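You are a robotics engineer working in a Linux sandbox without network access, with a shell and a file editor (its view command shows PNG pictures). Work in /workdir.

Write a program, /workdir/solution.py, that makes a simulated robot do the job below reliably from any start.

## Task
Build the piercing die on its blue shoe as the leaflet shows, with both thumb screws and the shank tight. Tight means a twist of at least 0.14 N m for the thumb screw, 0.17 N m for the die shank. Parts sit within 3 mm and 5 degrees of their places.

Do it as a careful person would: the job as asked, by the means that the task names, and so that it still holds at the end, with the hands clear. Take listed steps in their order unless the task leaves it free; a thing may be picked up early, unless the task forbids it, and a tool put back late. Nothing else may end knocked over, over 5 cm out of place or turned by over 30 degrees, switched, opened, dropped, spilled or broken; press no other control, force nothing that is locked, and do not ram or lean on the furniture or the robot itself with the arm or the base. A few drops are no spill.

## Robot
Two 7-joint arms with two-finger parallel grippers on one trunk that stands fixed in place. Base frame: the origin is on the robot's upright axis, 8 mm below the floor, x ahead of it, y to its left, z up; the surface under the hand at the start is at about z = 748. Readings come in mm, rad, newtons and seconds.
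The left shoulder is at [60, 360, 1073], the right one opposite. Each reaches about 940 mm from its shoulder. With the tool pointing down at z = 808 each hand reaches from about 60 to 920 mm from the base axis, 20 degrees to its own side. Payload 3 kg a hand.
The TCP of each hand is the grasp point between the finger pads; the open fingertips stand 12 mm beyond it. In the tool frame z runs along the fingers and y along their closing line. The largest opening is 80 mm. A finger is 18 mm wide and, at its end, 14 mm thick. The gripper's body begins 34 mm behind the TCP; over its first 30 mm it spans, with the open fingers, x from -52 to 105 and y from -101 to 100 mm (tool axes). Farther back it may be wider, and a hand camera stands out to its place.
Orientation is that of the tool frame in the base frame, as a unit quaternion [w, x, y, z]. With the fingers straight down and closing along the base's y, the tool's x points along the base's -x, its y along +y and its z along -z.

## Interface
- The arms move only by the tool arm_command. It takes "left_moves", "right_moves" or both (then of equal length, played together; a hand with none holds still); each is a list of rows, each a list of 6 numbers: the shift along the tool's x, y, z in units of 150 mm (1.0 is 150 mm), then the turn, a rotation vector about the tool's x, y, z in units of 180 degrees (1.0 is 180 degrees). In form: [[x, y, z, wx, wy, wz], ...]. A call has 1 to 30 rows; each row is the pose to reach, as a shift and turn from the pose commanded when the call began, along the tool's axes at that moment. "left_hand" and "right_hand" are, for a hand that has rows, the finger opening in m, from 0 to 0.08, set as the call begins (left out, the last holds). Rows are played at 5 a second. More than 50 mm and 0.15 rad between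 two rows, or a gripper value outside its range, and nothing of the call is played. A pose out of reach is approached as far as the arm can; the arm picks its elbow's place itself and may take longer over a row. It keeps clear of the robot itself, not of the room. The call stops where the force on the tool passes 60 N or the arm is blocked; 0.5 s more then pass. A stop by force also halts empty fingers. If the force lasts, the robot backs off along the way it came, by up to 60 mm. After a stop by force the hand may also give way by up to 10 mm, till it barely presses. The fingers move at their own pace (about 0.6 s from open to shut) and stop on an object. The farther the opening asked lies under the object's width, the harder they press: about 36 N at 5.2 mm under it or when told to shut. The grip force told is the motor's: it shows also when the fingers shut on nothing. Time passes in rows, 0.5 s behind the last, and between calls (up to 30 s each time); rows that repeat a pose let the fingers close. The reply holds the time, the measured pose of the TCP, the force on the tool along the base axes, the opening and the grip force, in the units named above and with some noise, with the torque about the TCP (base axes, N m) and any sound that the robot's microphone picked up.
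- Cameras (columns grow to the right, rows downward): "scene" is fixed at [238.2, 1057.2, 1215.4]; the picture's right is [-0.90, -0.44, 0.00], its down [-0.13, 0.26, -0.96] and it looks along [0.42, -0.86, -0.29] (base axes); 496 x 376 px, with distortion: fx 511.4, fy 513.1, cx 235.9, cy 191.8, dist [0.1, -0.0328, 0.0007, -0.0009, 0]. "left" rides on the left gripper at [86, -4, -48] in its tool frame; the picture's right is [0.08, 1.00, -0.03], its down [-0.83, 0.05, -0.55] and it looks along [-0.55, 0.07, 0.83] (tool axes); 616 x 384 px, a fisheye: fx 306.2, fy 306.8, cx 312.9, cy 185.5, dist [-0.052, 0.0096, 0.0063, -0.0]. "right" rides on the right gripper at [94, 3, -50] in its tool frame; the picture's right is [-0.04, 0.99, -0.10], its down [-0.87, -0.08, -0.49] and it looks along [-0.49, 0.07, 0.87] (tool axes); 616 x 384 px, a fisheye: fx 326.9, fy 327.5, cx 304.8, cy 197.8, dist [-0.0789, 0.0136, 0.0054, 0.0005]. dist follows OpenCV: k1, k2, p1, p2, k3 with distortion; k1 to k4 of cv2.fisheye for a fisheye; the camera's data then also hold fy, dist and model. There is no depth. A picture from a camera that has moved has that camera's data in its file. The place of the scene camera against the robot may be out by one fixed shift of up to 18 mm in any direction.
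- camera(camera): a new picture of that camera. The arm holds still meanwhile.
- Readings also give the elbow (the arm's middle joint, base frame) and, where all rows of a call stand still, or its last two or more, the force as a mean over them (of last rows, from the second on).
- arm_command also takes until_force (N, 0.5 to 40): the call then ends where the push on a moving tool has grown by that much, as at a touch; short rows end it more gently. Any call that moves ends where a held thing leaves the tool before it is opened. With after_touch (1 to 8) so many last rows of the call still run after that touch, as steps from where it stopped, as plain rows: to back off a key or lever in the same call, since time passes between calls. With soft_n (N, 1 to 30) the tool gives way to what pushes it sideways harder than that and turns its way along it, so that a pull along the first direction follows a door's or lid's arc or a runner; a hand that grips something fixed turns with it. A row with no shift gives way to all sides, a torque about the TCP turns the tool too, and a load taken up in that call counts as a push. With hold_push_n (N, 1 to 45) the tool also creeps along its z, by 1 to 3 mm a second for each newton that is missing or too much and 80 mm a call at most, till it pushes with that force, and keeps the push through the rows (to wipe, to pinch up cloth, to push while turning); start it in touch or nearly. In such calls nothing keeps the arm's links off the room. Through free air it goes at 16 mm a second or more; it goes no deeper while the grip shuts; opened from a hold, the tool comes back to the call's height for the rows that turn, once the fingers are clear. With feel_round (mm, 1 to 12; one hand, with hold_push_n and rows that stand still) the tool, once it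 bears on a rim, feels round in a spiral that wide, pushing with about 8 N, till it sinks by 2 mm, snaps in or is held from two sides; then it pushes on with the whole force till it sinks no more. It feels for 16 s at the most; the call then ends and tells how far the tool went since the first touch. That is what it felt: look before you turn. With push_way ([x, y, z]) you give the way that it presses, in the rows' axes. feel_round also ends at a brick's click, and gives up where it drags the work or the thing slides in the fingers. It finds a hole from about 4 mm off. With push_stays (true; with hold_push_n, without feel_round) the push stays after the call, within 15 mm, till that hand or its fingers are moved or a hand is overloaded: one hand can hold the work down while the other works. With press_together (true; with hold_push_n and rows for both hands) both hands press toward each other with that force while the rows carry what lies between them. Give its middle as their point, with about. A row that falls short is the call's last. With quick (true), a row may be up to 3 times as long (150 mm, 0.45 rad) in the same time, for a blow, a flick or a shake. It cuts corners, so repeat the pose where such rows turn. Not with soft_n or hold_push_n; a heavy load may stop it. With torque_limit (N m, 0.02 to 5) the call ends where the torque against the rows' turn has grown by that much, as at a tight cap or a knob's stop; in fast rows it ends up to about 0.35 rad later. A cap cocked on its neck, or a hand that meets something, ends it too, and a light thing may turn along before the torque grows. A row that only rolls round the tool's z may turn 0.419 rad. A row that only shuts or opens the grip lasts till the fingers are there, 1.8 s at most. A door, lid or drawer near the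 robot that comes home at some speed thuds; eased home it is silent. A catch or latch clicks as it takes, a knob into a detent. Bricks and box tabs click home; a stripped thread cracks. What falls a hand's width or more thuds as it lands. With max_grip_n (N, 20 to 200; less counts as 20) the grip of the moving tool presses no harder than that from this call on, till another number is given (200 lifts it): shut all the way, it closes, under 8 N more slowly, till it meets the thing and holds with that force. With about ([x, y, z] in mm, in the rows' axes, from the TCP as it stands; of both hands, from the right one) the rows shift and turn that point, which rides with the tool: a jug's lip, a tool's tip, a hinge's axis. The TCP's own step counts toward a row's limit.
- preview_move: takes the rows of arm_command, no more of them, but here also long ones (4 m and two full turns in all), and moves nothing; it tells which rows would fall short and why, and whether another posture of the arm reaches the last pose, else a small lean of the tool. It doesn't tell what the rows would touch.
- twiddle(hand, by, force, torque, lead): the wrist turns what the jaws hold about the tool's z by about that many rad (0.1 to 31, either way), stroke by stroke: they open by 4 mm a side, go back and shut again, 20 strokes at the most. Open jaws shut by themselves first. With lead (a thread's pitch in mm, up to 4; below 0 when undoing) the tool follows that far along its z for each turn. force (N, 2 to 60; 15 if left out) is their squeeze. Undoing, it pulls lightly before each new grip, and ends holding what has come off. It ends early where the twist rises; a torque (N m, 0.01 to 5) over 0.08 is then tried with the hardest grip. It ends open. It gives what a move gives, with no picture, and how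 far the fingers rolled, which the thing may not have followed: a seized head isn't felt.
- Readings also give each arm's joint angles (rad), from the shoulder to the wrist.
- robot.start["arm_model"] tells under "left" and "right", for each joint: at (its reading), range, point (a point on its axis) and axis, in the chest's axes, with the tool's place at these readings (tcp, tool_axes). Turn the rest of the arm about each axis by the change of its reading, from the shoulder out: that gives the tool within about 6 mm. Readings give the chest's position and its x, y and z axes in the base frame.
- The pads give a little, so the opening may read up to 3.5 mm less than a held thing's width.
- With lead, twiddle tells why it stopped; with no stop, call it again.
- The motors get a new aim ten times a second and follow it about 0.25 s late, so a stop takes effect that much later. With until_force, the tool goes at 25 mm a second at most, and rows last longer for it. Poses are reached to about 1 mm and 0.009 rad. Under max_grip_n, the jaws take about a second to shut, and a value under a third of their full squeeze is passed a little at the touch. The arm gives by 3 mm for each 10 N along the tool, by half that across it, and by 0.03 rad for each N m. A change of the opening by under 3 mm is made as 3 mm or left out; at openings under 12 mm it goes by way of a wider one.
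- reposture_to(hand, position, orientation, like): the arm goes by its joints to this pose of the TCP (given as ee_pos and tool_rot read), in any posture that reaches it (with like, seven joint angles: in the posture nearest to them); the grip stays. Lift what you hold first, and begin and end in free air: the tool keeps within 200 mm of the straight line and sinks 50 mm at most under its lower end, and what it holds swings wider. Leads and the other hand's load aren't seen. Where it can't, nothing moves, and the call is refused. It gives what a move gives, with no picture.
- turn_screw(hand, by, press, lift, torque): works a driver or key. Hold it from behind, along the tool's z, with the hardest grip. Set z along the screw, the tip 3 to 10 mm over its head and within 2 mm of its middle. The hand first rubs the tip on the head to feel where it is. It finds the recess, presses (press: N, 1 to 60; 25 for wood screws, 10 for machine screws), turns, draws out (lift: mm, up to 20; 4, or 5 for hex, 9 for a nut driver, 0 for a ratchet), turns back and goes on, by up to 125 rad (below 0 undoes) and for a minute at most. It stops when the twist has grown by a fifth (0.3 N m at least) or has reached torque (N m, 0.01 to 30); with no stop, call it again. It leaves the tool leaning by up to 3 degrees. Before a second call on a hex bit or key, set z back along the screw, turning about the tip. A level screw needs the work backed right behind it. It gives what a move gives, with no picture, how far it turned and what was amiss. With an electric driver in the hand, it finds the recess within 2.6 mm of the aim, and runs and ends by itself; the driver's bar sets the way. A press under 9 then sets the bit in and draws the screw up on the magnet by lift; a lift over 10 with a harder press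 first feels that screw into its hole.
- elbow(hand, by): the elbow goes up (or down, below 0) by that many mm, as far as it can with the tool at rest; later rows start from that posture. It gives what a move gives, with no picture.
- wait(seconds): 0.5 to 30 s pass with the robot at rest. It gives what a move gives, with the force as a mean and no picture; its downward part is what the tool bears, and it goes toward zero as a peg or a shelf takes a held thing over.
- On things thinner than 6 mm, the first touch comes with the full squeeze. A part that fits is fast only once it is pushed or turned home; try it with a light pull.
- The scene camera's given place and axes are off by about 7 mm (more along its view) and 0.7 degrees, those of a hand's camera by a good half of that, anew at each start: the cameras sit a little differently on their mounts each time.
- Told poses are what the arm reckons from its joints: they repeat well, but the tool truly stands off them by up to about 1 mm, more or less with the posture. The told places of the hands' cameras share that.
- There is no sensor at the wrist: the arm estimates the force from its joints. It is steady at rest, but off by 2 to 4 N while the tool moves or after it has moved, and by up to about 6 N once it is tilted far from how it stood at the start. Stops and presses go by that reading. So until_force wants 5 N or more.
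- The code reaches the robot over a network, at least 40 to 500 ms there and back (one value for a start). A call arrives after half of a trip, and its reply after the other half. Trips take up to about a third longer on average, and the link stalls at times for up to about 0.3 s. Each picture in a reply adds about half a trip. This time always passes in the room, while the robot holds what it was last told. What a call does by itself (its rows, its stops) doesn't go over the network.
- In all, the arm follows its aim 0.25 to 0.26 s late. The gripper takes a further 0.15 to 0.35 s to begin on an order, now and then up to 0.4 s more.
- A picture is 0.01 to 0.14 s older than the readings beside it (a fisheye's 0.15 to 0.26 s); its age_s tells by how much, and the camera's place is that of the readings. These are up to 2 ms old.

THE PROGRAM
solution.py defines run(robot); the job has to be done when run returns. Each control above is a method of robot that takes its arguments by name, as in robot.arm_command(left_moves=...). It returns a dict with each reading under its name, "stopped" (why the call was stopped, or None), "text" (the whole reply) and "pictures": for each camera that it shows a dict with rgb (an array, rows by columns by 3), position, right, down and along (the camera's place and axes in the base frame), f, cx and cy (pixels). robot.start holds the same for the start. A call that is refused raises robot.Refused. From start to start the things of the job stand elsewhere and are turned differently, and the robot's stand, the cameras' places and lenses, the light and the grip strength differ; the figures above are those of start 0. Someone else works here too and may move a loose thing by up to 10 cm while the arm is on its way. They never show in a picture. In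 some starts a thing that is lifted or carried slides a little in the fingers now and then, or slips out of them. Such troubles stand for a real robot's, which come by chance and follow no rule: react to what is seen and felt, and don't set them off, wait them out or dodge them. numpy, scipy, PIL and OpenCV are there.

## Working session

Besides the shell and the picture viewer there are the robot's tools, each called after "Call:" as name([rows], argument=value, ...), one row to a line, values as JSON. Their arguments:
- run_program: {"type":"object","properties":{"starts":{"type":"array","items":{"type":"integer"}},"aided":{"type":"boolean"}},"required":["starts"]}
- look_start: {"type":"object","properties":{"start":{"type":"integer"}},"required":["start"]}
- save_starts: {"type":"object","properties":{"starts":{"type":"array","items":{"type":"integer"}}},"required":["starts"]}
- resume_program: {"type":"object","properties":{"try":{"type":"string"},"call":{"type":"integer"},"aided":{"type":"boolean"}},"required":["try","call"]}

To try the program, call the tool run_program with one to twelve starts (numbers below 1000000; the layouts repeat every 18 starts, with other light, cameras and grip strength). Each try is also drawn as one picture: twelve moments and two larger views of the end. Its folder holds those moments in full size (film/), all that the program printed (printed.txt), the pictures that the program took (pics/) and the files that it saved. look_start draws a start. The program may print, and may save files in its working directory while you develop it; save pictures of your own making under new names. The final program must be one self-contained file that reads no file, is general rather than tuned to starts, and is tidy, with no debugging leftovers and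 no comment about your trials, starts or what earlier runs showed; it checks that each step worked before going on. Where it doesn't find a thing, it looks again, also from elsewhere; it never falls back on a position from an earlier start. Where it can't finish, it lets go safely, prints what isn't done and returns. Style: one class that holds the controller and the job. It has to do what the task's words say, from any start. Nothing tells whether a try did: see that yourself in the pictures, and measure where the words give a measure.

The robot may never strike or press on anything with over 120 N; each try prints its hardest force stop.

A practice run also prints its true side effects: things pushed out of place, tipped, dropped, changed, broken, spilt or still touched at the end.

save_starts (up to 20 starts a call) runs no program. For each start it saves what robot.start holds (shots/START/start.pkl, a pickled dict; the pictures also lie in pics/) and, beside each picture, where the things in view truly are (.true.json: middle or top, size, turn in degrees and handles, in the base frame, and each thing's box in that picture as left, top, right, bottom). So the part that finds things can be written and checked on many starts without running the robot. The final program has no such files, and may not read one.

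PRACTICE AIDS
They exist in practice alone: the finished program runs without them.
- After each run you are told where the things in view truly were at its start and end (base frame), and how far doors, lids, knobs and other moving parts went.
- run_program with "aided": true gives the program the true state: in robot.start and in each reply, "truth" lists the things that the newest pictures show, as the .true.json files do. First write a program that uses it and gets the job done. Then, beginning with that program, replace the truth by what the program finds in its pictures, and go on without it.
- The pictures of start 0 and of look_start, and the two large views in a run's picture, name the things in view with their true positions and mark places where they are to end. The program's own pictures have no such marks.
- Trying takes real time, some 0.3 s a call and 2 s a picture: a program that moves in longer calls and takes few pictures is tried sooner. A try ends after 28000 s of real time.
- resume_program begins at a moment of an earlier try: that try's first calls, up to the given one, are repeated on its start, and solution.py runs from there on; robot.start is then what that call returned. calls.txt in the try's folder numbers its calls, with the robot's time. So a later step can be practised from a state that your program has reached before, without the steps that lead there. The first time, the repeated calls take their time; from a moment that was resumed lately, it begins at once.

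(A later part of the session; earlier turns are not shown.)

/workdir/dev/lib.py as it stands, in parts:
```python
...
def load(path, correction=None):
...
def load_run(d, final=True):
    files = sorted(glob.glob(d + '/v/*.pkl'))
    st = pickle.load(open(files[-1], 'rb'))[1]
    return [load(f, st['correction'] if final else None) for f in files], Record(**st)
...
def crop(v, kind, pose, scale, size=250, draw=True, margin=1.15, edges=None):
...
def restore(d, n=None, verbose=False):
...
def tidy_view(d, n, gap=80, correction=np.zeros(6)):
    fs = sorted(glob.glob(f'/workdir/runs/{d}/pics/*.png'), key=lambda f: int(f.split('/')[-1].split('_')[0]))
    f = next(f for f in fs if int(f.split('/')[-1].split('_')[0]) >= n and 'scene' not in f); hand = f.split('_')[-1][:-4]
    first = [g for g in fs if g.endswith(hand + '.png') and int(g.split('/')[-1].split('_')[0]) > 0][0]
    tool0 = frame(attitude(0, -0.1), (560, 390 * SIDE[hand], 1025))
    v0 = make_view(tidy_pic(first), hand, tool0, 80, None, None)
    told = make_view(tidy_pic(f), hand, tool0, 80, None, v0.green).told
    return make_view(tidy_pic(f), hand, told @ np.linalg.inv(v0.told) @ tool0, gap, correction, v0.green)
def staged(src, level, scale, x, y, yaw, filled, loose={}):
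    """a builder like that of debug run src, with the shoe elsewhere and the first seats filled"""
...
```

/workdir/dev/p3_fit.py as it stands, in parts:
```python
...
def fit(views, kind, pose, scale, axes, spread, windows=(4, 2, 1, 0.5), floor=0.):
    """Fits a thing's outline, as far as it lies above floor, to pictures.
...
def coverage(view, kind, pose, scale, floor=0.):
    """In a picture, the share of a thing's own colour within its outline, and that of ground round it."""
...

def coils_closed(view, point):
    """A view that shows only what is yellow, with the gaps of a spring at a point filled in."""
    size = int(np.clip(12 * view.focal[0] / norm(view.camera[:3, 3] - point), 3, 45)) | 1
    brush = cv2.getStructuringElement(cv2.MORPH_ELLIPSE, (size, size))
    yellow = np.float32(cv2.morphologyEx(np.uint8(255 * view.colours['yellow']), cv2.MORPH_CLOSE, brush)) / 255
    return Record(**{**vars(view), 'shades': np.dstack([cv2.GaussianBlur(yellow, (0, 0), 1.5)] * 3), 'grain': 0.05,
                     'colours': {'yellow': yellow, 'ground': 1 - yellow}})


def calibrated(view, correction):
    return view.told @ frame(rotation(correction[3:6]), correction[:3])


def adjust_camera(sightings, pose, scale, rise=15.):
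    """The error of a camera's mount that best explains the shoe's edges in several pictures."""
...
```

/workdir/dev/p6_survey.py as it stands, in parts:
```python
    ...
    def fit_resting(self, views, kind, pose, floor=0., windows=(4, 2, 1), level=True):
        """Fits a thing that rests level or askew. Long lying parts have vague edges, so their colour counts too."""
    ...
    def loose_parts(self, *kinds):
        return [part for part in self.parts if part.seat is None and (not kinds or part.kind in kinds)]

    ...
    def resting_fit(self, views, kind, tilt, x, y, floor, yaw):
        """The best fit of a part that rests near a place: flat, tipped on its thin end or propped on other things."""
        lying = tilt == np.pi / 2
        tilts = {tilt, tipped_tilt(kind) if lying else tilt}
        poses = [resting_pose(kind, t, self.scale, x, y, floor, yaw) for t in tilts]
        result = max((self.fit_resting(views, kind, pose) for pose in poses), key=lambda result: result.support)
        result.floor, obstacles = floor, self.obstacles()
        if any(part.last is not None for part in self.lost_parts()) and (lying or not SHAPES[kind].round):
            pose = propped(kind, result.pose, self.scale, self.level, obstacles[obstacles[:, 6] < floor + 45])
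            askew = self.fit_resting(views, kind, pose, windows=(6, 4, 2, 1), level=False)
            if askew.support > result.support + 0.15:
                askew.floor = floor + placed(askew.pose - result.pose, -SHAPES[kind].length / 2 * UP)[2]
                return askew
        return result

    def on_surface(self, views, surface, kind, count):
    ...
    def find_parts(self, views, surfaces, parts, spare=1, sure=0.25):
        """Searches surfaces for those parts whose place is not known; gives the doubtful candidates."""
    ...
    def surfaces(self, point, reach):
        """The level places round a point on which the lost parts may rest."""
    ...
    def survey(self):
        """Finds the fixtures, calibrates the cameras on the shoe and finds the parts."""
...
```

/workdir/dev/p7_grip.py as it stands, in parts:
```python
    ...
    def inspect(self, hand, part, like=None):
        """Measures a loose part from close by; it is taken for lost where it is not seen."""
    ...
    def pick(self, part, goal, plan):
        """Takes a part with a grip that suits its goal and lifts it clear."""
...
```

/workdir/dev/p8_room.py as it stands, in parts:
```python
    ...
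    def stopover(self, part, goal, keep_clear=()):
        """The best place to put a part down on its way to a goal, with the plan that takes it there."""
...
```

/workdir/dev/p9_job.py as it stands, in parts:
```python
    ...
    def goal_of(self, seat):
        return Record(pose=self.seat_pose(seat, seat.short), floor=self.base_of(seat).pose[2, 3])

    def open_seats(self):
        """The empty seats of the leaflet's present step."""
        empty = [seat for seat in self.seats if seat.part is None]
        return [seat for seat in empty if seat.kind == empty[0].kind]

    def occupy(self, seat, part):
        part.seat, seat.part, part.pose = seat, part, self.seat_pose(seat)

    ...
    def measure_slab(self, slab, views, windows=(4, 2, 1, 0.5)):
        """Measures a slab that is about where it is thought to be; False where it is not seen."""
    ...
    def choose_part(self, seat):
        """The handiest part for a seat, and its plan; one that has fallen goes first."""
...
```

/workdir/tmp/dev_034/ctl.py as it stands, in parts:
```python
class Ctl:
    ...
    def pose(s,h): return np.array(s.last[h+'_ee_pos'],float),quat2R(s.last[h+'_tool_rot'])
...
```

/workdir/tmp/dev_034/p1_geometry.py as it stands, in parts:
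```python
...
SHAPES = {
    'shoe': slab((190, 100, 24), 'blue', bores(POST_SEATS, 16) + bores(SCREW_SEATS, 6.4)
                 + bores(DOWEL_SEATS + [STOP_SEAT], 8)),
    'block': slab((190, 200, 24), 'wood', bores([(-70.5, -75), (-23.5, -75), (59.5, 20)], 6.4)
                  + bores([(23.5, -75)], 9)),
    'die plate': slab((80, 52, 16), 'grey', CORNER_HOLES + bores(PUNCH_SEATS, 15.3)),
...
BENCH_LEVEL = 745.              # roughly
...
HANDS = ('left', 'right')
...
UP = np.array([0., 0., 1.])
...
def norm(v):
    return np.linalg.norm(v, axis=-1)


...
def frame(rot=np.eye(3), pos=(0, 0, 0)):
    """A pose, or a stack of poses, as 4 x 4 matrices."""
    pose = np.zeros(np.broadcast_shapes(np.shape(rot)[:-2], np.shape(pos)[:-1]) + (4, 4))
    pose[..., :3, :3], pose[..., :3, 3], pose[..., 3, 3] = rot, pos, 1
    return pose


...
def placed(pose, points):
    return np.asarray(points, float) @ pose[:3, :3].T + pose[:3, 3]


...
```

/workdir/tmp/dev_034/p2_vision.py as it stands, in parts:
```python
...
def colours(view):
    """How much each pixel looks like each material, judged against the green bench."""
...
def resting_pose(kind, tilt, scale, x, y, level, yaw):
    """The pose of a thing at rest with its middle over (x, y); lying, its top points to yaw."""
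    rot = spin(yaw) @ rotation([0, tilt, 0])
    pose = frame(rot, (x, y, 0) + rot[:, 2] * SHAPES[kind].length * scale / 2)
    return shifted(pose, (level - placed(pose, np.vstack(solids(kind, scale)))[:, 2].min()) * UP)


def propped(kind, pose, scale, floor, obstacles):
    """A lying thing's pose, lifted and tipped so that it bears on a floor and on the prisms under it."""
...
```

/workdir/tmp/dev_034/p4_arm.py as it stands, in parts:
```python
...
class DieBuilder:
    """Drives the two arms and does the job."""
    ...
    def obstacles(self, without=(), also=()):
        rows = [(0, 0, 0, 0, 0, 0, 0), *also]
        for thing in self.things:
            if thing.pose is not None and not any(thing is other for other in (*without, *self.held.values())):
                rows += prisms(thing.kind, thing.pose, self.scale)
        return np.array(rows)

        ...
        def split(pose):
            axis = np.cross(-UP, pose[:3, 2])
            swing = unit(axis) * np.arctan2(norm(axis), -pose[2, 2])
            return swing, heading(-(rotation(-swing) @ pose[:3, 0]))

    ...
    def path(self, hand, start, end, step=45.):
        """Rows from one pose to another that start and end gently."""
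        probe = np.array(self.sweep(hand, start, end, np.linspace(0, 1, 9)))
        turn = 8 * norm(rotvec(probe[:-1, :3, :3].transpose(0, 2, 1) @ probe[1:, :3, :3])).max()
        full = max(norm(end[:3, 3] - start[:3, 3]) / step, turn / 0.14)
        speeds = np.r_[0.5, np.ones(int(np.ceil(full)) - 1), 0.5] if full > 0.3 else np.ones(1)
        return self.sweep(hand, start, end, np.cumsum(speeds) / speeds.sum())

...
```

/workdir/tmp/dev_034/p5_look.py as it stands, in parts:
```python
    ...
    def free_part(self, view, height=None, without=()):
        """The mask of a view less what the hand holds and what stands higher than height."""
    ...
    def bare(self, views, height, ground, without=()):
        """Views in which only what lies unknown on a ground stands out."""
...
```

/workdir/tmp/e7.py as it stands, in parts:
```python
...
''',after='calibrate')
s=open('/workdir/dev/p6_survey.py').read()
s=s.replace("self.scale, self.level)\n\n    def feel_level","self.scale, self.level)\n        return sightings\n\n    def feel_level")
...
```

View /workdir/tmp/pv.png

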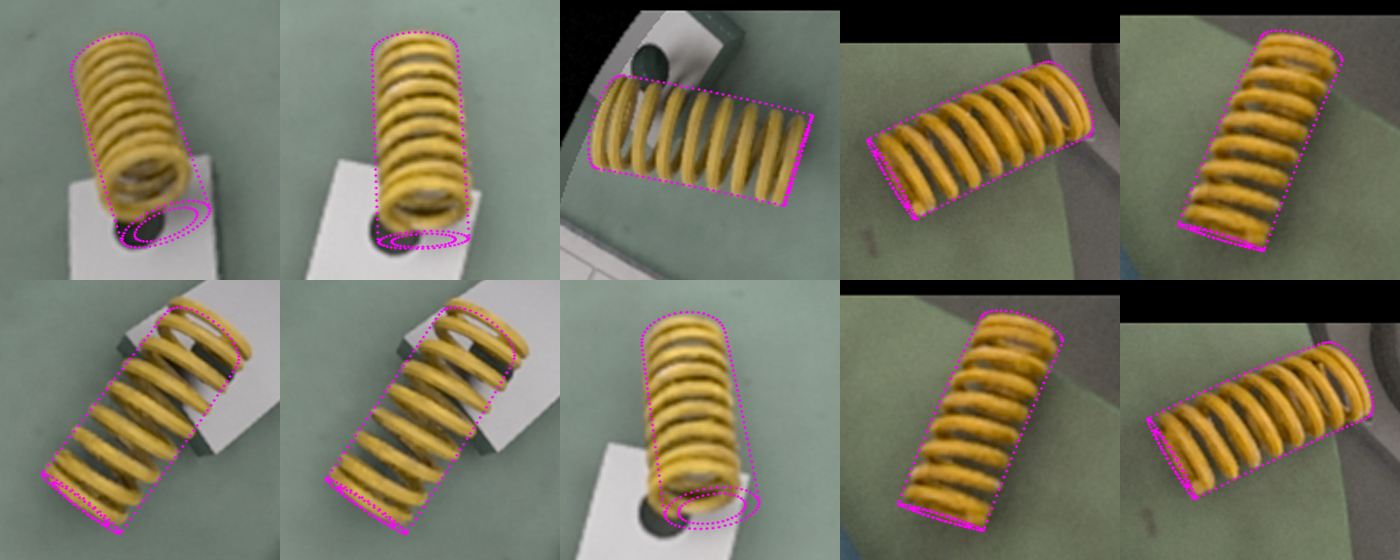

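```bash
cd /workdir; cat > tmp/t36.py <<'E'
exec(open('/workdir/dev/lib.py').read())
for d,pairs in (('022_start199',((1323,1678),(1672,1692),(1362,1672))),('022_start203',((1217,1273),(1273,1315)))):
    for ns in pairs:
        b=restore('runs/'+d,ns[0])
        V=[load(f'runs/{d}/v/{n:04d}.pkl') for n in ns]
        t=[t for t in V[0].truth if t['name']=='lift spring' and 45<t['tilt']<135][0]; c=np.array(t['centre'])
        sp=b.loose_parts('spring'); part=next((p for p in sp if p.pose is None),None) or min(sp,key=lambda p:norm(p.pose[:3,3]-c))
        part.pose=None; part.last=c; print(d,ns,c,t['tilt'])
        B=b.bare(V,b.level,[]); yaw=np.radians(80 if '199' in d else 10)
        r=b.fit_resting(B,'spring',resting_pose('spring',np.pi/2,b.scale,*c[:2],b.level,yaw)); ob=b.obstacles()
        p=propped('spring',r.pose,b.scale,b.level,ob[ob[:,6]<b.level+45])
        a=b.fit_resting(B,'spring',p,windows=(6,4,2,1),level=False)
        for nm,x in (('level',r.pose),('prop',p),('askew',a.pose)):
            C=[coils_closed(v,c) for v in B]
            e=fit(C,'spring',x,b.scale,x,(0.01,0,0,0,0,0,0),(1,))
            print('  ',nm,placed(x,(0,0,-32*b.scale))-c,np.degrees(np.arccos(x[2,2])).round(),np.array([coverage(v,'spring',x,b.scale) for v in C]).ravel(),round(e.support,2),np.array(e.supports))
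E
python tmp/t36.py
```

```text
022_start199 (1323, 1678) [ 831. -334.  751.] 71
   level [-1.26 -0.5  -7.84] 90.0 [0.93 0.99 0.95 0.99] 0.62 [0.79 0.52]
   prop [-1.26 -0.5   1.14] 107.0 [0.92 0.99 0.94 0.99] 0.75 [0.84 0.57]
   askew [-0.87 -0.89  0.93] 110.0 [0.95 0.99 0.93 0.99] 0.86 [0.96 0.66]
022_start199 (1672, 1692) [ 831. -334.  751.] 71
   level [-0.89 -0.67 -7.76] 90.0 [0.96 0.99 0.93 0.99] 0.62 [0.81 0.5 ]
   prop [-0.89 -0.67  1.14] 107.0 [0.91 0.99 0.92 0.99] 0.69 [0.75 0.58]
   askew [-0.92 -1.06 -0.26] 109.0 [0.95 0.99 0.94 0.99] 0.88 [0.96 0.7 ]
022_start199 (1362, 1672) [ 831. -334.  751.] 71
   level [-0.51 -1.19 -7.5 ] 90.0 [0.85 0.68 0.96 0.99] 0.41 [0.2  0.84]
   prop [-0.51 -1.19  1.14] 107.0 [0.91 0.99 0.9  0.99] 0.82 [0.64 0.96]
   askew [-0.91 -0.79  1.46] 110.0 [0.9  0.99 0.94 0.99] 0.85 [0.69 0.96]
022_start203 (1217, 1273) [605.  43. 752.] 90
   level [-0.1   0.14  0.56] 90.0 [0.93 1.   0.92 0.99] 0.77 [0.76 0.76]
   prop [-0.1   0.14  1.1 ] 90.0 [0.92 1.   0.93 0.99] 0.74 [0.73 0.73]
   askew [-0.16  0.06 -0.37] 92.0 [0.95 1.   0.93 0.99] 0.82 [0.82 0.79]
022_start203 (1273, 1315) [605.  43. 752.] 90
   level [-0.11  0.37  0.72] 90.0 [0.91 0.99 0.93 1.  ] 0.74 [0.76 0.7 ]
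   prop [-0.11  0.37  1.1 ] 90.0 [0.92 0.99 0.93 1.  ] 0.73 [0.76 0.67]
   askew [-0.13  0.3   0.02] 92.0 [0.92 0.99 0.93 1.  ] 0.75 [0.77 0.71]
```

```bash
cd /workdir; python - <<'E'
p='/workdir/dev/p3_fit.py'; s=open(p).read()
a=s.index('def coils_closed'); b=s.index('def calibrated')
s=s[:a]+'''def coils_closed(view, point):
    """A view with the edges of yellow things alone, and with the gaps of a spring at a point filled in."""
    size = int(np.clip(12 * view.focal[0] / norm(view.camera[:3, 3] - point), 3, 45)) | 1
    brush = cv2.getStructuringElement(cv2.MORPH_ELLIPSE, (size, size))
    yellow = cv2.morphologyEx(np.uint8(255 * view.colours['yellow']), cv2.MORPH_CLOSE, brush)
    image = cv2.GaussianBlur(np.float32(np.dstack([yellow] * 3)), (0, 0), 1.5)
    return Record(**{**vars(view), 'shades': image, 'grain': 13})


'''+s[b:]
open(p,'w').write(s)
E
python tmp/t35.py | grep -v cand; python tmp/t33.py 2>&1 | tail -32
```

```text
022_start199 (1323, 1678) [ 831. -334.  751.] 71
    found spring 0.53 [ 836.39 -305.57  743.16] 0.0 0 
found err [-1.33 -0.47 -7.84] 89.99999999999999 1.3454580307006836
    found spring 0.53 [ 836.39 -305.57  743.16] 0.0 0 
    confirm spring 0.52 [0.54 0.52] [ 836.24 -305.73  743.18] [-0.15 -0.16  0.01]
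insp err [-1.62 -0.59 -7.82] 89.99999999999999
022_start199 (1672, 1692) [ 831. -334.  751.] 71
    found spring 0.51 [ 835.65 -305.57  743.26] 0.0 0 
found err [-0.32 -0.81 -7.74] 89.99999999999999 1.2008349895477295
    found spring 0.51 [ 835.63 -305.55  743.27] 0.0 0 
    confirm spring 0.54 [0.61 0.54] [ 836.23 -305.64  743.35] [ 0.6  -0.09  0.08]
insp err [-1.12 -0.62 -7.65] 89.99999999999999
022_start199 (1362, 1672) [ 831. -334.  751.] 71
    found spring 0.49 [ 835.95 -306.32  742.36] -0.2 7 
found err [ 1.26 -0.95 -1.82] 103.27918110826539 1.4629817008972168
    confirm spring 0.6 [0.79 0.6 ] [ 836.   -306.38  742.26] [ 0.04 -0.06 -0.11]
insp err [ 1.23 -1.   -1.93] 103.27918110826539
022_start203 (1217, 1273) [605.  43. 752.] 90
    found spring 0.35 [573.99  37.51 752.57] 0.0 0 
found err [-0.06  0.15  0.57] 89.99999999999999 1.2650330066680908
    found spring 0.35 [574.02  37.5  752.58] 0.0 0 
    confirm spring 0.75 [0.75 0.73] [573.9   37.37 752.28] [-0.12 -0.13 -0.3 ]
insp err [-0.17  0.1   0.28] 89.99999999999999
022_start203 (1273, 1315) [605.  43. 752.] 90
    found spring 0.34 [635.87  49.12 752.74] 0.0 0 
found err [-0.06  0.38  0.74] 89.99999999999999 1.2932143211364746
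    found spring 0.34 [635.86  49.1  752.74] 0.0 0 
    confirm spring 0.71 [0.72 0.68] [635.77  49.23 752.52] [-0.09  0.13 -0.22]
insp err [-0.13  0.36  0.52] 89.99999999999999
0.8888888888888888 [ 1.26  3.96 -3.43]
0.7931034482758621 [-3.12  3.79 -4.92]
0.8108108108108109 [-3.63 -1.43 -3.25]
0.7777777777777778 [-2.71  1.21 -3.57]
cand spring 2 0.14848363105647966 0.0030827422 574.0 -24.5 0.0 0.9901768 0.5365497076023392 0.0
cand spring 2 0.12295348187544075 0.002305253 596.5 17.5 0.0 0.99125874 0.24415204678362573 0.0
cand spring 0 0.1644062310083818 0.44166666666666665 608.5 -29.5 23.039999999999964 0.5127972 0.6470588235294119 0.04933443943753815
cand spring 0 0.125911506358789 0.3975409836065574 596.5 -17.5 23.039999999999964 0.53481853 1.0 0.05650377748639491
cand spring 2 0.5023961911337231 0.5159953 604.0 -11.5 23.039999999999964 0.8500422 1.0 0.2067062813337172
cand spring 2 0.34357054878475424 0.36456412 614.5 5.0 23.039999999999964 0.7853975 1.0 0.0733952949767934
cand spring 2 0.18343545320872323 0.2004535 604.0 -46.0 48.95999999999992 0.7828859 1.0 0.0
cand spring 2 0.10464089175043156 0.0379746835443038 616.0 -94.0 48.95999999999992 0.9640761 1.0 0.0
cand spring hole 0.27391304347826084 [625.68 -18.15 828.53] 1.0 0.18905985 0.0
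cand spring hole 0.2532467532467532 [ 644.08 -132.25  829.28] 1.0 0.18683176 0.0
found spring 0.2067062813337172 [587.14 -40.63 781.08] 0.0 23 
[[ -0.     0.87  -0.49 587.14]
 [ -0.    -0.49  -0.87 -40.63]
 [ -1.     0.     0.   781.08]
 [  0.     0.     0.     1.  ]] 23.039999999999964 ['blue', 'blue']
cand spring 0 0.28408571841624486 0.25210084033613445 593.6449089037238 -23.62815941965235 23.039999999999964 0.52957046 1.0 0.0010169283534432144
cand spring 0 0.1602234226999073 0.21602787456445993 583.1449089037238 -29.62815941965235 23.039999999999964 0.55203533 1.0 0.0
cand spring 2 0.4619553730987178 0.49957964 599.6449089037238 -16.12815941965235 23.039999999999964 0.81475943 1.0 0.18127747341157532
cand spring 2 0.3465247242774083 0.20473877 610.1449089037238 3.3718405803476514 23.039999999999964 0.83627415 1.0 0.0
confirm spring 0.4246911 [0.47 0.42] [584.89 -40.99 781.07] [-2.26 -0.36 -0.01]
the spring is no longer where it was
0.44270065 [0.48 0.57 0.44] [601.6  -13.78 781.33]
(np.float32(0.79743516), np.float32(0.60533977))
(np.float32(0.69679624), np.float32(0.8111925))
(np.float32(0.7197761), np.float32(0.6150533))
(np.float32(0.58381945), np.float32(0.7041381))
```

View /workdir/tmp/pv.png

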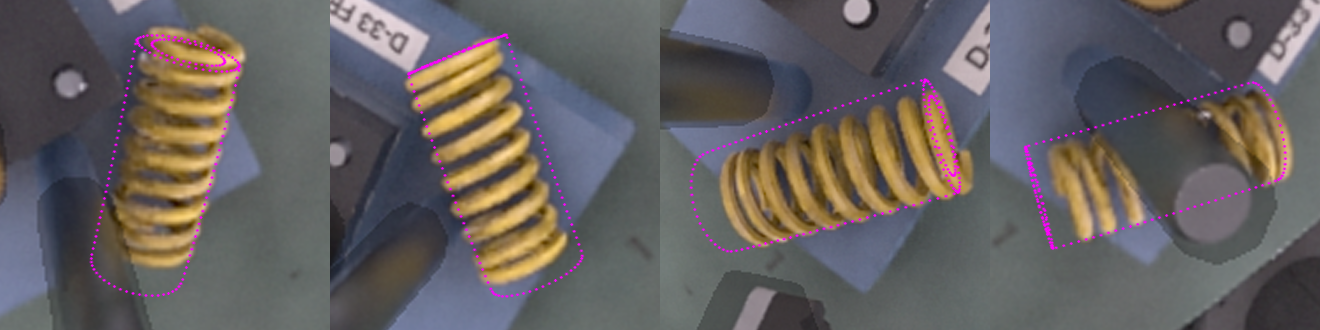

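```bash
cd /workdir; ls runs/034_start1025 | head; cat > tmp/t37.py <<'E'
exec(open('/workdir/dev/lib.py').read())
b=staged('029_start305',744.5,0.96,635,-75,-81,11)
V=[tidy_view('034_start1025',n) for n in (885,888,891,894)]
S=[]
for v in V:
    w=Record(**{**vars(v),'free':b.free_part(v,b.shoe.pose[2,3])})
    r=fit([w],'shoe',b.shoe.pose,b.scale,b.shoe.pose,(3,3,3,0.015,0.015,.02,0),(7,4,2,1,.5)); S+=r.edges; print(v.hand,v.camera[:3,3],v.focal)
c,pose,scale=adjust_camera(S,b.shoe.pose,b.scale); print(c,pose[:3,3],scale)
ims=[]
for v in V:
    v.camera=calibrated(v,c); ims.append(crop(v,'shoe',pose,scale,400))
C=[coils_closed(v,pose[:3,3]) for v in V[:3]]
p=resting_pose('spring',np.pi/2,scale,598,-17,pose[2,3],np.radians(58))
r=fit(C,'spring',p,scale,frame(pos=p[:3,3]),(5,5,5,.1,.1,.1,.1),(8,6,4,2,1)); print(r.support,r.scale,placed(r.pose,(0,0,-32*r.scale)),r.pose[:3,2])
cv2.imwrite('tmp/pv.png',np.vstack([np.hstack(ims),np.hstack([crop(v,'spring',r.pose,r.scale,400) for v in V])])[...,::-1])
E
python tmp/t37.py
```

```text
calls.txt
film
film.png
pics
printed.txt
solution.py
right [ 614.5 -109.4  953.7] [312.2 312.8]
right [517.   -1.3 953.2] [312.2 312.8]
right [572.4 -56.7 897.8] [312.2 312.8]
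right [684.7 -16.6 962.8] [312.2 312.8]
[ -9.2  -10.21  15.63   0.     0.02  -0.05] [644.99 -75.21 742.33] 0.9741358521154433
0.4191033138401559 0.8864643880095753 [604.43 -21.08 760.97] [ 0.47  0.88 -0.02]
```

View /workdir/tmp/pv.png

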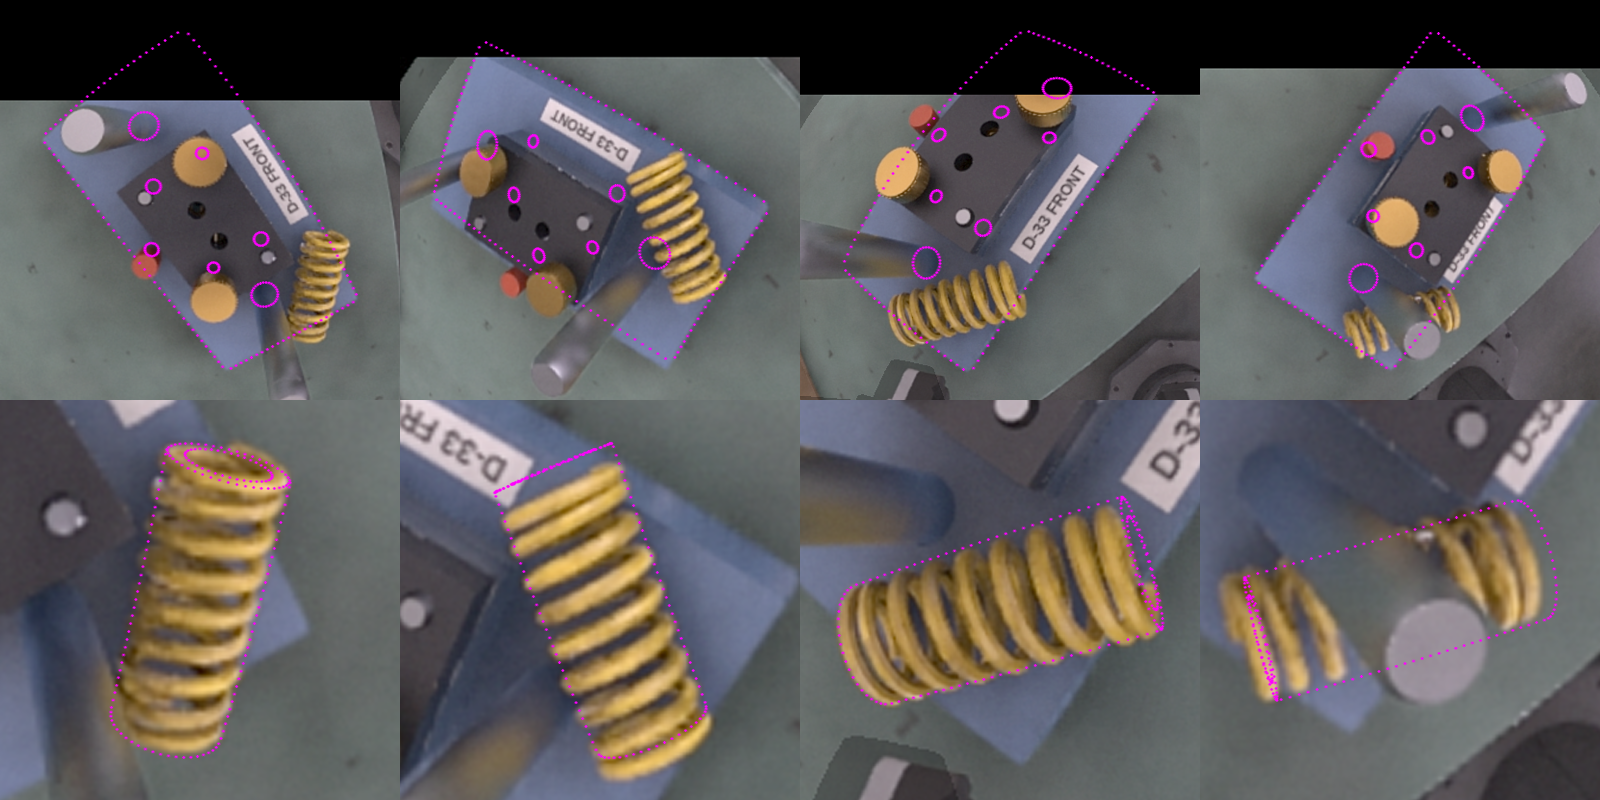

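```bash
cd /workdir; cat >> dev/lib.py <<'E'
def tidy_survey(d, verbose=False):
    """replays the survey of a tidy run on its recorded pictures (without the touch)"""
    ns = sorted({int(f.split('/')[-1].split('_')[0]) for f in glob.glob(f'/workdir/runs/{d}/pics/*.png')})[1:]
    b = restore('/workdir/runs/029_start305', verbose=verbose); it = iter(ns)
    for t in b.things: t.pose = None
    b.correction = {h: None for h in HANDS}; b.level, b.scale = BENCH_LEVEL, 0.96
    b.picture = b.look = lambda hand, *a, **k: tidy_view(d, next(it), 80, b.correction[hand])
    b.set_gap = b.travel = b.feel_level = lambda *a: True; b.search_at = lambda *a, **k: None
    b.survey()
    for k in ('picture', 'look', 'set_gap', 'travel', 'feel_level', 'search_at'): delattr(b, k)
    return b
E
cat > tmp/t33.py <<'E'
exec(open('/workdir/dev/lib.py').read())
if not os.path.exists('tmp/s1025b.pkl'):
    b=tidy_survey('034_start1025'); pickle.dump(vars(b)|{'note':0},open('tmp/s1025b.pkl','wb'))
b=DieBuilder.__new__(DieBuilder); vars(b).update(pickle.load(open('tmp/s1025b.pkl','rb')))
b.note=lambda *a:print('   ',*[round(float(x),2) if isinstance(x,(float,np.floating)) else x for x in a])
print(b.level,b.scale,b.correction)
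b.shoe.pose=resting_pose('shoe',0,b.scale,635,-75,b.level,np.radians(-81))
for seat in b.seats[:11]: b.occupy(seat,b.loose_parts(seat.kind)[0]); seat.proud=0
part=min(b.loose_parts('spring'),key=lambda p:norm(p.pose[:2,3]-(603,92)))
V=[tidy_view('034_start1025',n,80,b.correction['right']) for n in (885,888,891,894)]
part.pose=None; part.last=np.array([600,0,850.])
b.measure_slab(b.shoe,V,(7,4,2,1,.5))
b.find_parts(V[:2],b.surfaces(part.last,170),b.parts,sure=0.15)
b.stereo=lambda *a,**k:V[2:]; p=part.pose
try: b.inspect('right',part); p=part.pose
except Failure as f: print(f)
B=b.bare(V,p[2,3]+12,part.ground,[part])
for v in B: print(coverage(v,'spring',p,b.scale))
cv2.imwrite('tmp/pv.png',np.hstack([crop(v,'spring',p,b.scale,330) for v in B])[...,::-1])
part.pose=p
for seat in b.open_seats():
    pt,plan=b.choose_part(seat); print(pt is part, plan and (plan.hand,plan.cost,plan.pick[:3,2]))
    s=b.stopover(pt,b.goal_of(seat)); print(s and (s.cost,s.onward,s.spot.pose[:3,2:]))
E
python tmp/t33.py
```

```text
744.4848453429014 0.9600922140952577 {'left': array([ 1.44, -0.03, -6.68, -0.  ,  0.  , -0.  ]), 'right': array([-0.22, -1.87, -7.88,  0.  , -0.01, -0.  ])}
    slab shoe 0.8 [635.14 -75.47 767.6 ] [ 0.14 -0.47  0.08] 8.55
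    cand spring 2 0.16 0.0 574.0 -17.0 0.0 0.99 0.75 0.0
    cand spring 2 0.14 0.0 577.0 -36.5 0.0 0.99 0.42 0.0
    cand spring 0 0.15 0.44 608.64 -29.97 23.12 0.52 0.69 0.05
    cand spring 0 0.15 0.3 596.64 -17.97 23.12 0.51 1.0 0.02
    cand spring 2 0.54 0.66 598.14 -16.47 23.12 0.9 1.0 0.34
    cand spring 2 0.37 0.39 611.64 1.53 23.12 0.78 1.0 0.09
    cand spring 2 0.17 0.09 604.14 -47.97 49.04 0.8 1.0 0.0
    cand spring hole 0.23 [626.37 -18.25 828.56] 1.0 0.14 0.0
    cand spring hole 0.13 [ 643.64 -132.46  835.16] 1.0 0.22 0.0
    found spring 0.34 [581.86 -42.97 780.26] 0.0 23 
    cand spring 0 0.26 0.39 592.86 -22.97 23.12 0.52 1.0 0.06
    cand spring 0 0.16 0.23 595.86 -10.97 23.12 0.56 1.0 0.0
    cand spring 2 0.47 0.51 600.36 -16.97 23.12 0.81 1.0 0.18
    cand spring 2 0.35 0.2 609.36 2.53 23.12 0.79 1.0 0.0
    confirm spring 0.45 [0.49 0.45] [582.12 -44.59 780.12] [ 0.26 -1.62 -0.14]
the spring is no longer where it was
(np.float32(0.8174731), np.float32(0.7126374))
(np.float32(0.7439128), np.float32(0.8079259))
(np.float32(0.79593134), np.float32(0.6434691))
(np.float32(0.6624865), np.float32(0.69129235))
True None
(np.float64(3.430001915979909), np.float64(1.7699753954781496), array([[  -1.  ,  559.28],
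       [   0.  , -266.74],
       [   0.  ,  757.45]]))
True None
(np.float64(3.4381876483964744), np.float64(1.7781611278947147), array([[  -1.  ,  559.28],
       [   0.  , -266.74],
       [   0.  ,  757.45]]))
```

View /workdir/tmp/pv.png

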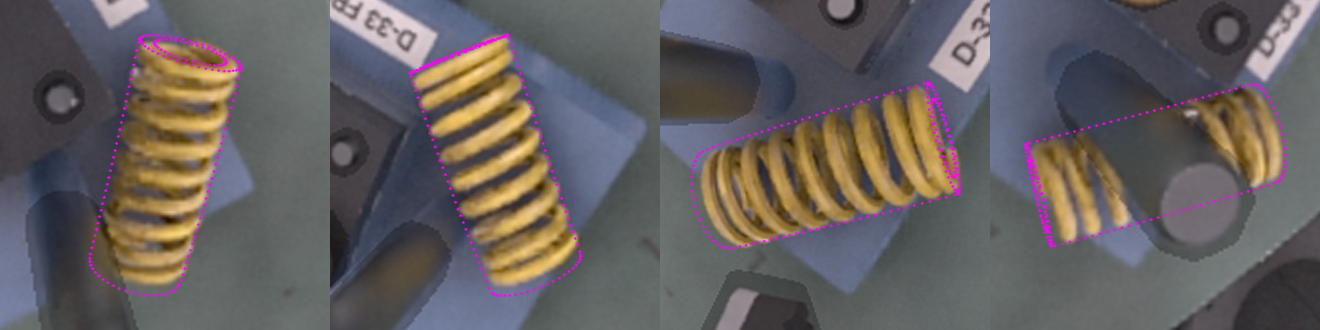

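```bash
cd /workdir; python - <<'E'
p='/workdir/dev/p3_fit.py'; s=open(p).read()
a=s.index('def coils_closed'); b=s.index('def calibrated')
s=s[:a]+'''def coils_closed(view, point):
    """A view of the yellow things alone, in which a spring at a point looks solid."""
    size = int(np.clip(12 * view.focal[0] / norm(view.camera[:3, 3] - point), 5, 45)) | 1
    brush = cv2.getStructuringElement(cv2.MORPH_ELLIPSE, (size, size))
    yellow = cv2.dilate(np.uint8(255 * view.colours['yellow']), np.ones((3, 3)))
    solid = cv2.GaussianBlur(np.float32(cv2.morphologyEx(yellow, cv2.MORPH_CLOSE, brush)) / 255, (0, 0), 1.5)
    return Record(**{**vars(view), 'shades': np.dstack([solid] * 3), 'grain': 0.05,
                     'colours': {'yellow': 0.7 * solid, 'ground': 1 - solid}})


'''+s[b:]
open(p,'w').write(s)
E
python tmp/t35.py | grep -v cand; python tmp/t33.py 2>&1 | tail -32
```

```text
022_start199 (1323, 1678) [ 831. -334.  751.] 71
    found spring 0.33 [ 836.29 -307.56  742.4 ] -0.4 11 
found err [-0.49 -0.61  2.12] 111.17601576749148 1.2782585620880127
    confirm spring 0.63 [0.65 0.63] [ 836.42 -307.37  742.43] [0.12 0.19 0.03]
insp err [-0.35 -0.43  2.15] 111.17601576749148
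022_start199 (1672, 1692) [ 831. -334.  751.] 71
    found spring 0.32 [ 836.15 -307.31  741.63] -0.3 9 
found err [-0.74 -0.69  0.4 ] 109.23458915645243 1.1797094345092773
    confirm spring 0.64 [0.64 0.64] [ 836.3  -307.11  741.68] [0.15 0.19 0.05]
insp err [-0.71 -0.47  0.45] 109.23458915645243
022_start199 (1362, 1672) [ 831. -334.  751.] 71
    found spring 0.53 [ 836.33 -306.85  742.37] -0.3 9 
found err [-0.38 -0.31  1.04] 109.04003584045283 1.4637000560760498
    confirm spring 0.66 [0.87 0.63] [ 836.49 -306.71  742.56] [0.17 0.14 0.19]
insp err [-0.51 -0.1   1.24] 109.04003584045283
022_start203 (1217, 1273) [605.  43. 752.] 90
022_start203 (1273, 1315) [605.  43. 752.] 90
744.4848453429014 0.9600922140952577 {'left': array([ 1.44, -0.03, -6.68, -0.  ,  0.  , -0.  ]), 'right': array([-0.22, -1.87, -7.88,  0.  , -0.01, -0.  ])}
    slab shoe 0.8 [635.14 -75.47 767.6 ] [ 0.14 -0.47  0.08] 8.55
    cand spring 2 0.16 0.03 574.0 -17.0 0.0 0.99 0.71 0.0
    cand spring 2 0.14 0.03 577.0 -36.5 0.0 0.99 0.19 0.0
    cand spring 0 0.15 0.44 608.64 -29.97 23.12 0.52 0.69 0.05
    cand spring 0 0.15 0.3 596.64 -17.97 23.12 0.51 1.0 0.02
    cand spring 2 0.54 0.65 598.14 -16.47 23.12 0.89 1.0 0.33
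    cand spring 2 0.37 0.35 611.64 1.53 23.12 0.78 1.0 0.06
    cand spring 2 0.17 0.08 604.14 -47.97 49.04 0.79 1.0 0.0
    cand spring hole 0.23 [626.37 -18.25 828.56] 1.0 0.14 0.0
    cand spring hole 0.13 [ 643.64 -132.46  835.16] 1.0 0.22 0.0
    found spring 0.33 [581.19 -43.72 780.19] 0.0 23 
    cand spring 0 0.25 0.28 596.69 -22.22 23.12 0.53 1.0 0.01
    cand spring 0 0.17 0.22 590.69 -34.22 23.12 0.41 1.0 0.0
    cand spring 2 0.44 0.61 599.69 -16.22 23.12 0.81 1.0 0.26
    cand spring 2 0.33 0.24 611.69 1.78 23.12 0.81 1.0 0.0
    found spring 0.26 [613.18   8.61 779.64] 0.0 23 
    confirm spring 0.62 [0.62 0.7 ] [581.44 -44.17 779.2 ] [-0.16 -0.07 -0.43]
(np.float32(0.8118009), np.float32(0.75467885))
(np.float32(0.7466016), np.float32(0.81458265))
(np.float32(0.7960346), np.float32(0.6214299))
(np.float32(0.6746152), np.float32(0.76053786))
True None
(np.float64(3.4378825093195333), np.float64(1.7699753954781496), array([[  -1.  ,  559.28],
       [   0.  , -266.74],
       [   0.  ,  757.45]]))
True None
(np.float64(3.4460682417360986), np.float64(1.7781611278947147), array([[  -1.  ,  559.28],
       [   0.  , -266.74],
       [   0.  ,  757.45]]))
```

```bash
cd /workdir; python - <<'E'
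p='/workdir/dev/p3_fit.py'; s=open(p).read()
a=s.index('def coils_closed'); b=s.index('def calibrated')
s=s[:a]+'''def coils_closed(view, point):
    """A view of the yellow things alone, in which a spring at a point looks solid."""
    size = int(np.clip(12 * view.focal[0] / norm(view.camera[:3, 3] - point), 3, 45)) | 1
    brush = cv2.getStructuringElement(cv2.MORPH_ELLIPSE, (size, size))
    solid = np.float32(cv2.morphologyEx(np.uint8(255 * view.colours['yellow']), cv2.MORPH_CLOSE, brush)) / 255
    return Record(**{**vars(view), 'shades': np.dstack([cv2.GaussianBlur(solid, (0, 0), 1.5)] * 3), 'grain': 0.05,
                     'colours': {'yellow': solid, 'ground': 1 - solid}})


'''+s[b:]
open(p,'w').write(s)
p='/workdir/dev/p6_survey.py'; s=open(p).read()
s=s.replace('''            if askew.support > result.support + 0.15:
                askew.floor = floor + placed(askew.pose - result.pose, -SHAPES[kind].length / 2 * UP)[2]
                return askew
''','''            askew.floor = floor + placed(askew.pose - result.pose, -SHAPES[kind].length / 2 * UP)[2]
            if askew.support > result.support + (-0.05 if kind == 'spring' and askew.floor > floor + 3 else 0.15):
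                return askew
''')
open(p,'w').write(s)
E
python tmp/t35.py | grep -v cand; python tmp/t33.py 2>&1 | tail -32 | head -20
cat > tmp/t38.py <<'E'
exec(open('/workdir/dev/lib.py').read())
import re
for lg in sorted(glob.glob('runs/02[5-9]*/log.txt')):
    d=os.path.dirname(lg); files=sorted(glob.glob(d+'/v/*.pkl')); ns=[int(f[-8:-4]) for f in files]
    L=[l for l in open(lg) if 'plan spring' in l]
    for l in L:
        n=int(l[1:].split()[0])
        if n not in ns: continue
        i=ns.index(n); b=restore(d,n); V=[load(f) for f in files[i-1:i+1]]
        C=[]; b.note=lambda *a:C.append(a) if a[0]=='cand' else 0
        mid=np.mean([v.camera[:3,3] for v in V],0)
        part=min(b.loose_parts('spring'),key=lambda p:norm(p.pose[:3,3]-mid)); b.stereo=lambda *a,**k:V; part.last=part.pose[:3,3]
        try: b.inspect('left',part)
        except Failure as f: print(f)
        print(d[5:],n,[round(float(max([c[-1] for c in C if c[2]==t]+[0])),2) for t in (0,2)],end=' | ')
E
python tmp/t38.py
```

```text
022_start199 (1323, 1678) [ 831. -334.  751.] 71
    found spring 0.38 [ 836.56 -317.12  756.09] 0.0 13 
found err [ -2.8  -11.58   5.09] 89.99999999999999 1.3229930400848389
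    found spring 0.55 [ 824.09 -362.11  756.02] 0.0 13 
    confirm spring 0.76 [0.76 0.86] [ 837.1  -304.26  755.96] [-0.26  0.03 -0.05]
insp err [-0.42  0.8   4.96] 90.00000000000001
022_start199 (1672, 1692) [ 831. -334.  751.] 71
    found spring 0.42 [ 822.35 -371.14  756.1 ] 0.0 13 
found err [-2.6 -8.1  5.1] 89.99999999999999 1.144883632659912
    found spring 0.59 [ 836.53 -304.26  755.92] 0.0 13 
    confirm spring 0.8 [0.8  0.85] [ 824.11 -362.25  755.84] [-0.03  0.03 -0.08]
insp err [-0.76  0.77  4.84] 90.00000000000001
022_start199 (1362, 1672) [ 831. -334.  751.] 71
    found spring 0.55 [ 835.93 -306.31  742.4 ] -0.2 7 
found err [ 1.25 -0.95 -1.8 ] 103.24409307656889 1.4940309524536133
    confirm spring 0.79 [0.94 0.79] [ 835.98 -306.36  742.3 ] [ 0.05 -0.05 -0.11]
insp err [ 1.23 -0.99 -1.91] 103.24409307656889
022_start203 (1217, 1273) [605.  43. 752.] 90
    found spring 0.46 [573.99  37.51 752.58] 0.0 0 
found err [-0.06  0.15  0.58] 89.99999999999999 1.2829082012176514
    found spring 0.46 [574.03  37.5  752.59] 0.0 0 
    confirm spring 0.92 [0.93 0.92] [573.9   37.37 752.29] [-0.13 -0.13 -0.3 ]
insp err [-0.18  0.1   0.29] 89.99999999999999
022_start203 (1273, 1315) [605.  43. 752.] 90
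    found spring 0.46 [635.87  49.13 752.74] 0.0 0 
found err [-0.05  0.38  0.74] 89.99999999999999 1.2873835563659668
    found spring 0.46 [635.85  49.1  752.73] 0.0 0 
    confirm spring 0.91 [0.91 0.93] [635.76  49.23 752.52] [-0.09  0.13 -0.21]
insp err [-0.14  0.36  0.52] 89.99999999999999
744.4848453429014 0.9600922140952577 {'left': array([ 1.44, -0.03, -6.68, -0.  ,  0.  , -0.  ]), 'right': array([-0.22, -1.87, -7.88,  0.  , -0.01, -0.  ])}
    slab shoe 0.8 [635.14 -75.47 767.6 ] [ 0.14 -0.47  0.08] 8.55
    cand spring 2 0.16 0.0 574.0 -17.0 0.0 0.99 0.75 0.0
    cand spring 2 0.14 0.0 577.0 -36.5 0.0 0.99 0.42 0.0
    cand spring 0 0.15 0.44 608.64 -29.97 23.12 0.52 0.69 0.05
    cand spring 0 0.15 0.3 596.64 -17.97 23.12 0.51 1.0 0.02
    cand spring 2 0.54 0.86 598.14 -16.47 23.12 0.9 1.0 0.51
    cand spring 2 0.37 0.48 611.64 1.53 23.12 0.78 1.0 0.15
    cand spring 2 0.17 0.11 604.14 -47.97 49.04 0.8 1.0 0.0
    cand spring hole 0.23 [626.37 -18.25 828.56] 1.0 0.14 0.0
    cand spring hole 0.13 [ 643.64 -132.46  835.16] 1.0 0.22 0.0
    found spring 0.51 [581.92 -42.94 780.29] 0.0 23 
    cand spring 0 0.25 0.31 592.92 -22.94 23.12 0.52 1.0 0.03
    cand spring 0 0.16 0.23 595.92 -10.94 23.12 0.56 1.0 0.0
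    cand spring 2 0.47 0.77 600.42 -16.94 23.12 0.81 1.0 0.38
    cand spring 2 0.35 0.31 609.42 2.56 23.12 0.8 1.0 0.04
    found spring 0.38 [613.35   8.16 779.84] 0.0 23 
    confirm spring 0.76 [0.86 0.76] [581.96 -44.89 779.58] [ 0.11 -0.29 -0.26]
(np.float32(0.80039567), np.float32(0.672923))
(np.float32(0.74790084), np.float32(0.790871))
025_start234 93 [0.64, 0.05] | 025_start234 118 [0.63, 0.06] | 025_start234 793 [0.68, 0.1] | 025_start234 826 [0.72, 0.12] | 025_start237 95 [0.64, 0.06] | 025_start237 117 [0.58, 0.07] | 025_start237 790 [0.6, 0.05] | 025_start237 823 [0.57, 0.09] | 025_start239 734 [0.69, 0.13] | 025_start239 768 [0.68, 0.06] | 025_start242 694 [0.69, 0.05] | 025_start242 740 [0.77, 0.23] | 025_start243 92 [0.65, 0.05] | 025_start243 632 [0.78, 0.05] | 025_start243 665 [0.71, 0.05] | 025_start244 94 [0.61, 0.11] | 025_start244 768 [0.57, 0.05] | 025_start244 806 [0.64, 0.09] | 025_start245 717 [0.65, 0.12] | 025_start245 749 [0.62, 0.11] | 025_start246 94 [0.46, 0.05] | 025_start246 692 [0.76, 0.16] | 025_start246 730 [0.46, 0.09] | 025_start247 749 [0.54, 0.07] | 025_start247 788 [0.65, 0.12] | 026_start248 608 [0.67, 0.11] | 026_start248 646 [0.61, 0.05] | 026_start249 683 [0.66, 0.09] | 026_start249 713 [0.44, 0.06] | 026_start250 823 [0.69, 0.06] | 026_start250 867 [0.55, 0.06] | 026_start254 659 [0.7, 0.05] | 026_start254 698 [0.66, 0.06] | 026_start256 85 [0.72, 0.12] | 026_start256 723 [0.57, 0.06] | 026_start256 757 [0.65, 0.06] | 026_start257 779 [0.61, 0.11] | 026_start257 813 [0.6, 0.13] | 026_start264 95 [0.47, 0.08] | 026_start264 752 [0.55, 0.08] | 026_start264 786 [0.61, 0.06] | 026_start265 791 [0.66, 0.09] | 026_start265 822 [0.69, 0.08] | 026_start270 94 [0.63, 0.06] | 026_start270 751 [0.54, 0.06] | 026_start270 782 [0.63, 0.1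] | 029_start1022 634 [0.67, 0.05] | 029_start1022 668 [0.56, 0.05] | 029_start288 93 [0.67, 0.06] | 029_start288 738 [0.6, 0.07] | 029_start288 768 [0.8, 0.08] | 029_start292 85 [0.66, 0.12] | 029_start292 842 [0.46, 0.05] | 029_start292 877 [0.7, 0.05] | 029_start293 729 [0.69, 0.12] | 029_start293 766 [0.76, 0.05] | 029_start295 692 [0.6, 0.14] | 029_start295 726 [0.63, 0.08] | 029_start297 109 [0.49, 0.06] | 029_start297 703 [0.69, 0.13] | 029_start297 746 [0.66, 0.05] | 029_start299 1090 [0.53, 0.1] | 029_start299 1121 [0.73, 0.06] | 029_start305 759 [0.61, 0.11] | 029_start305 792 [0.59, 0.05] | 
```

```bash
cd /workdir; python - <<'E'
p='/workdir/dev/p6_survey.py'; s=open(p).read()
s=s.replace('''(-0.05 if kind == 'spring' and askew.floor > floor + 3 else 0.15):''','''(-0.05 if kind == 'spring' and abs(askew.floor - floor) > 3 else 0.15):''')
open(p,'w').write(s)
E
python tmp/t35.py | grep -v cand; awk 'length>120 && !/self.note/' dev/p*.py
```

```text
022_start199 (1323, 1678) [ 831. -334.  751.] 71
    found spring 0.38 [ 836.56 -317.12  756.09] 0.0 13 
found err [ -2.8  -11.58   5.09] 89.99999999999999 1.3832361698150635
    found spring 0.69 [ 824.33 -360.65  758.31] 0.3 5 
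    confirm spring 0.89 [0.89 0.91] [ 836.23 -305.46  739.73] [-0.08  0.1  -0.09]
insp err [-0.78  1.   -2.03] 108.15881345538345
022_start199 (1672, 1692) [ 831. -334.  751.] 71
    found spring 0.46 [ 823.2  -367.66  758.33] 0.2 9 
found err [-1.75 -5.24  1.38] 78.41384722380229 1.2485771179199219
    confirm spring 0.73 [0.81 0.73] [ 823.43 -367.54  758.22] [ 0.23  0.13 -0.12]
insp err [-1.73 -5.07  1.26] 78.41384722380229
022_start199 (1362, 1672) [ 831. -334.  751.] 71
    found spring 0.55 [ 835.93 -306.31  742.4 ] -0.2 7 
found err [ 1.25 -0.95 -1.8 ] 103.24409307656889 1.6172382831573486
    confirm spring 0.79 [0.94 0.79] [ 835.98 -306.36  742.3 ] [ 0.05 -0.05 -0.11]
insp err [ 1.23 -0.99 -1.91] 103.24409307656889
022_start203 (1217, 1273) [605.  43. 752.] 90
    found spring 0.46 [573.99  37.51 752.58] 0.0 0 
found err [-0.06  0.15  0.58] 89.99999999999999 1.4265878200531006
    found spring 0.46 [574.03  37.5  752.59] 0.0 0 
    confirm spring 0.92 [0.93 0.92] [573.9   37.37 752.29] [-0.13 -0.13 -0.3 ]
insp err [-0.18  0.1   0.29] 89.99999999999999
022_start203 (1273, 1315) [605.  43. 752.] 90
    found spring 0.46 [635.87  49.13 752.74] 0.0 0 
found err [-0.05  0.38  0.74] 89.99999999999999 1.3925728797912598
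    found spring 0.46 [635.85  49.1  752.73] 0.0 0 
    confirm spring 0.91 [0.91 0.93] [635.76  49.23 752.52] [-0.09  0.13 -0.21]
insp err [-0.14  0.36  0.52] 89.99999999999999
```

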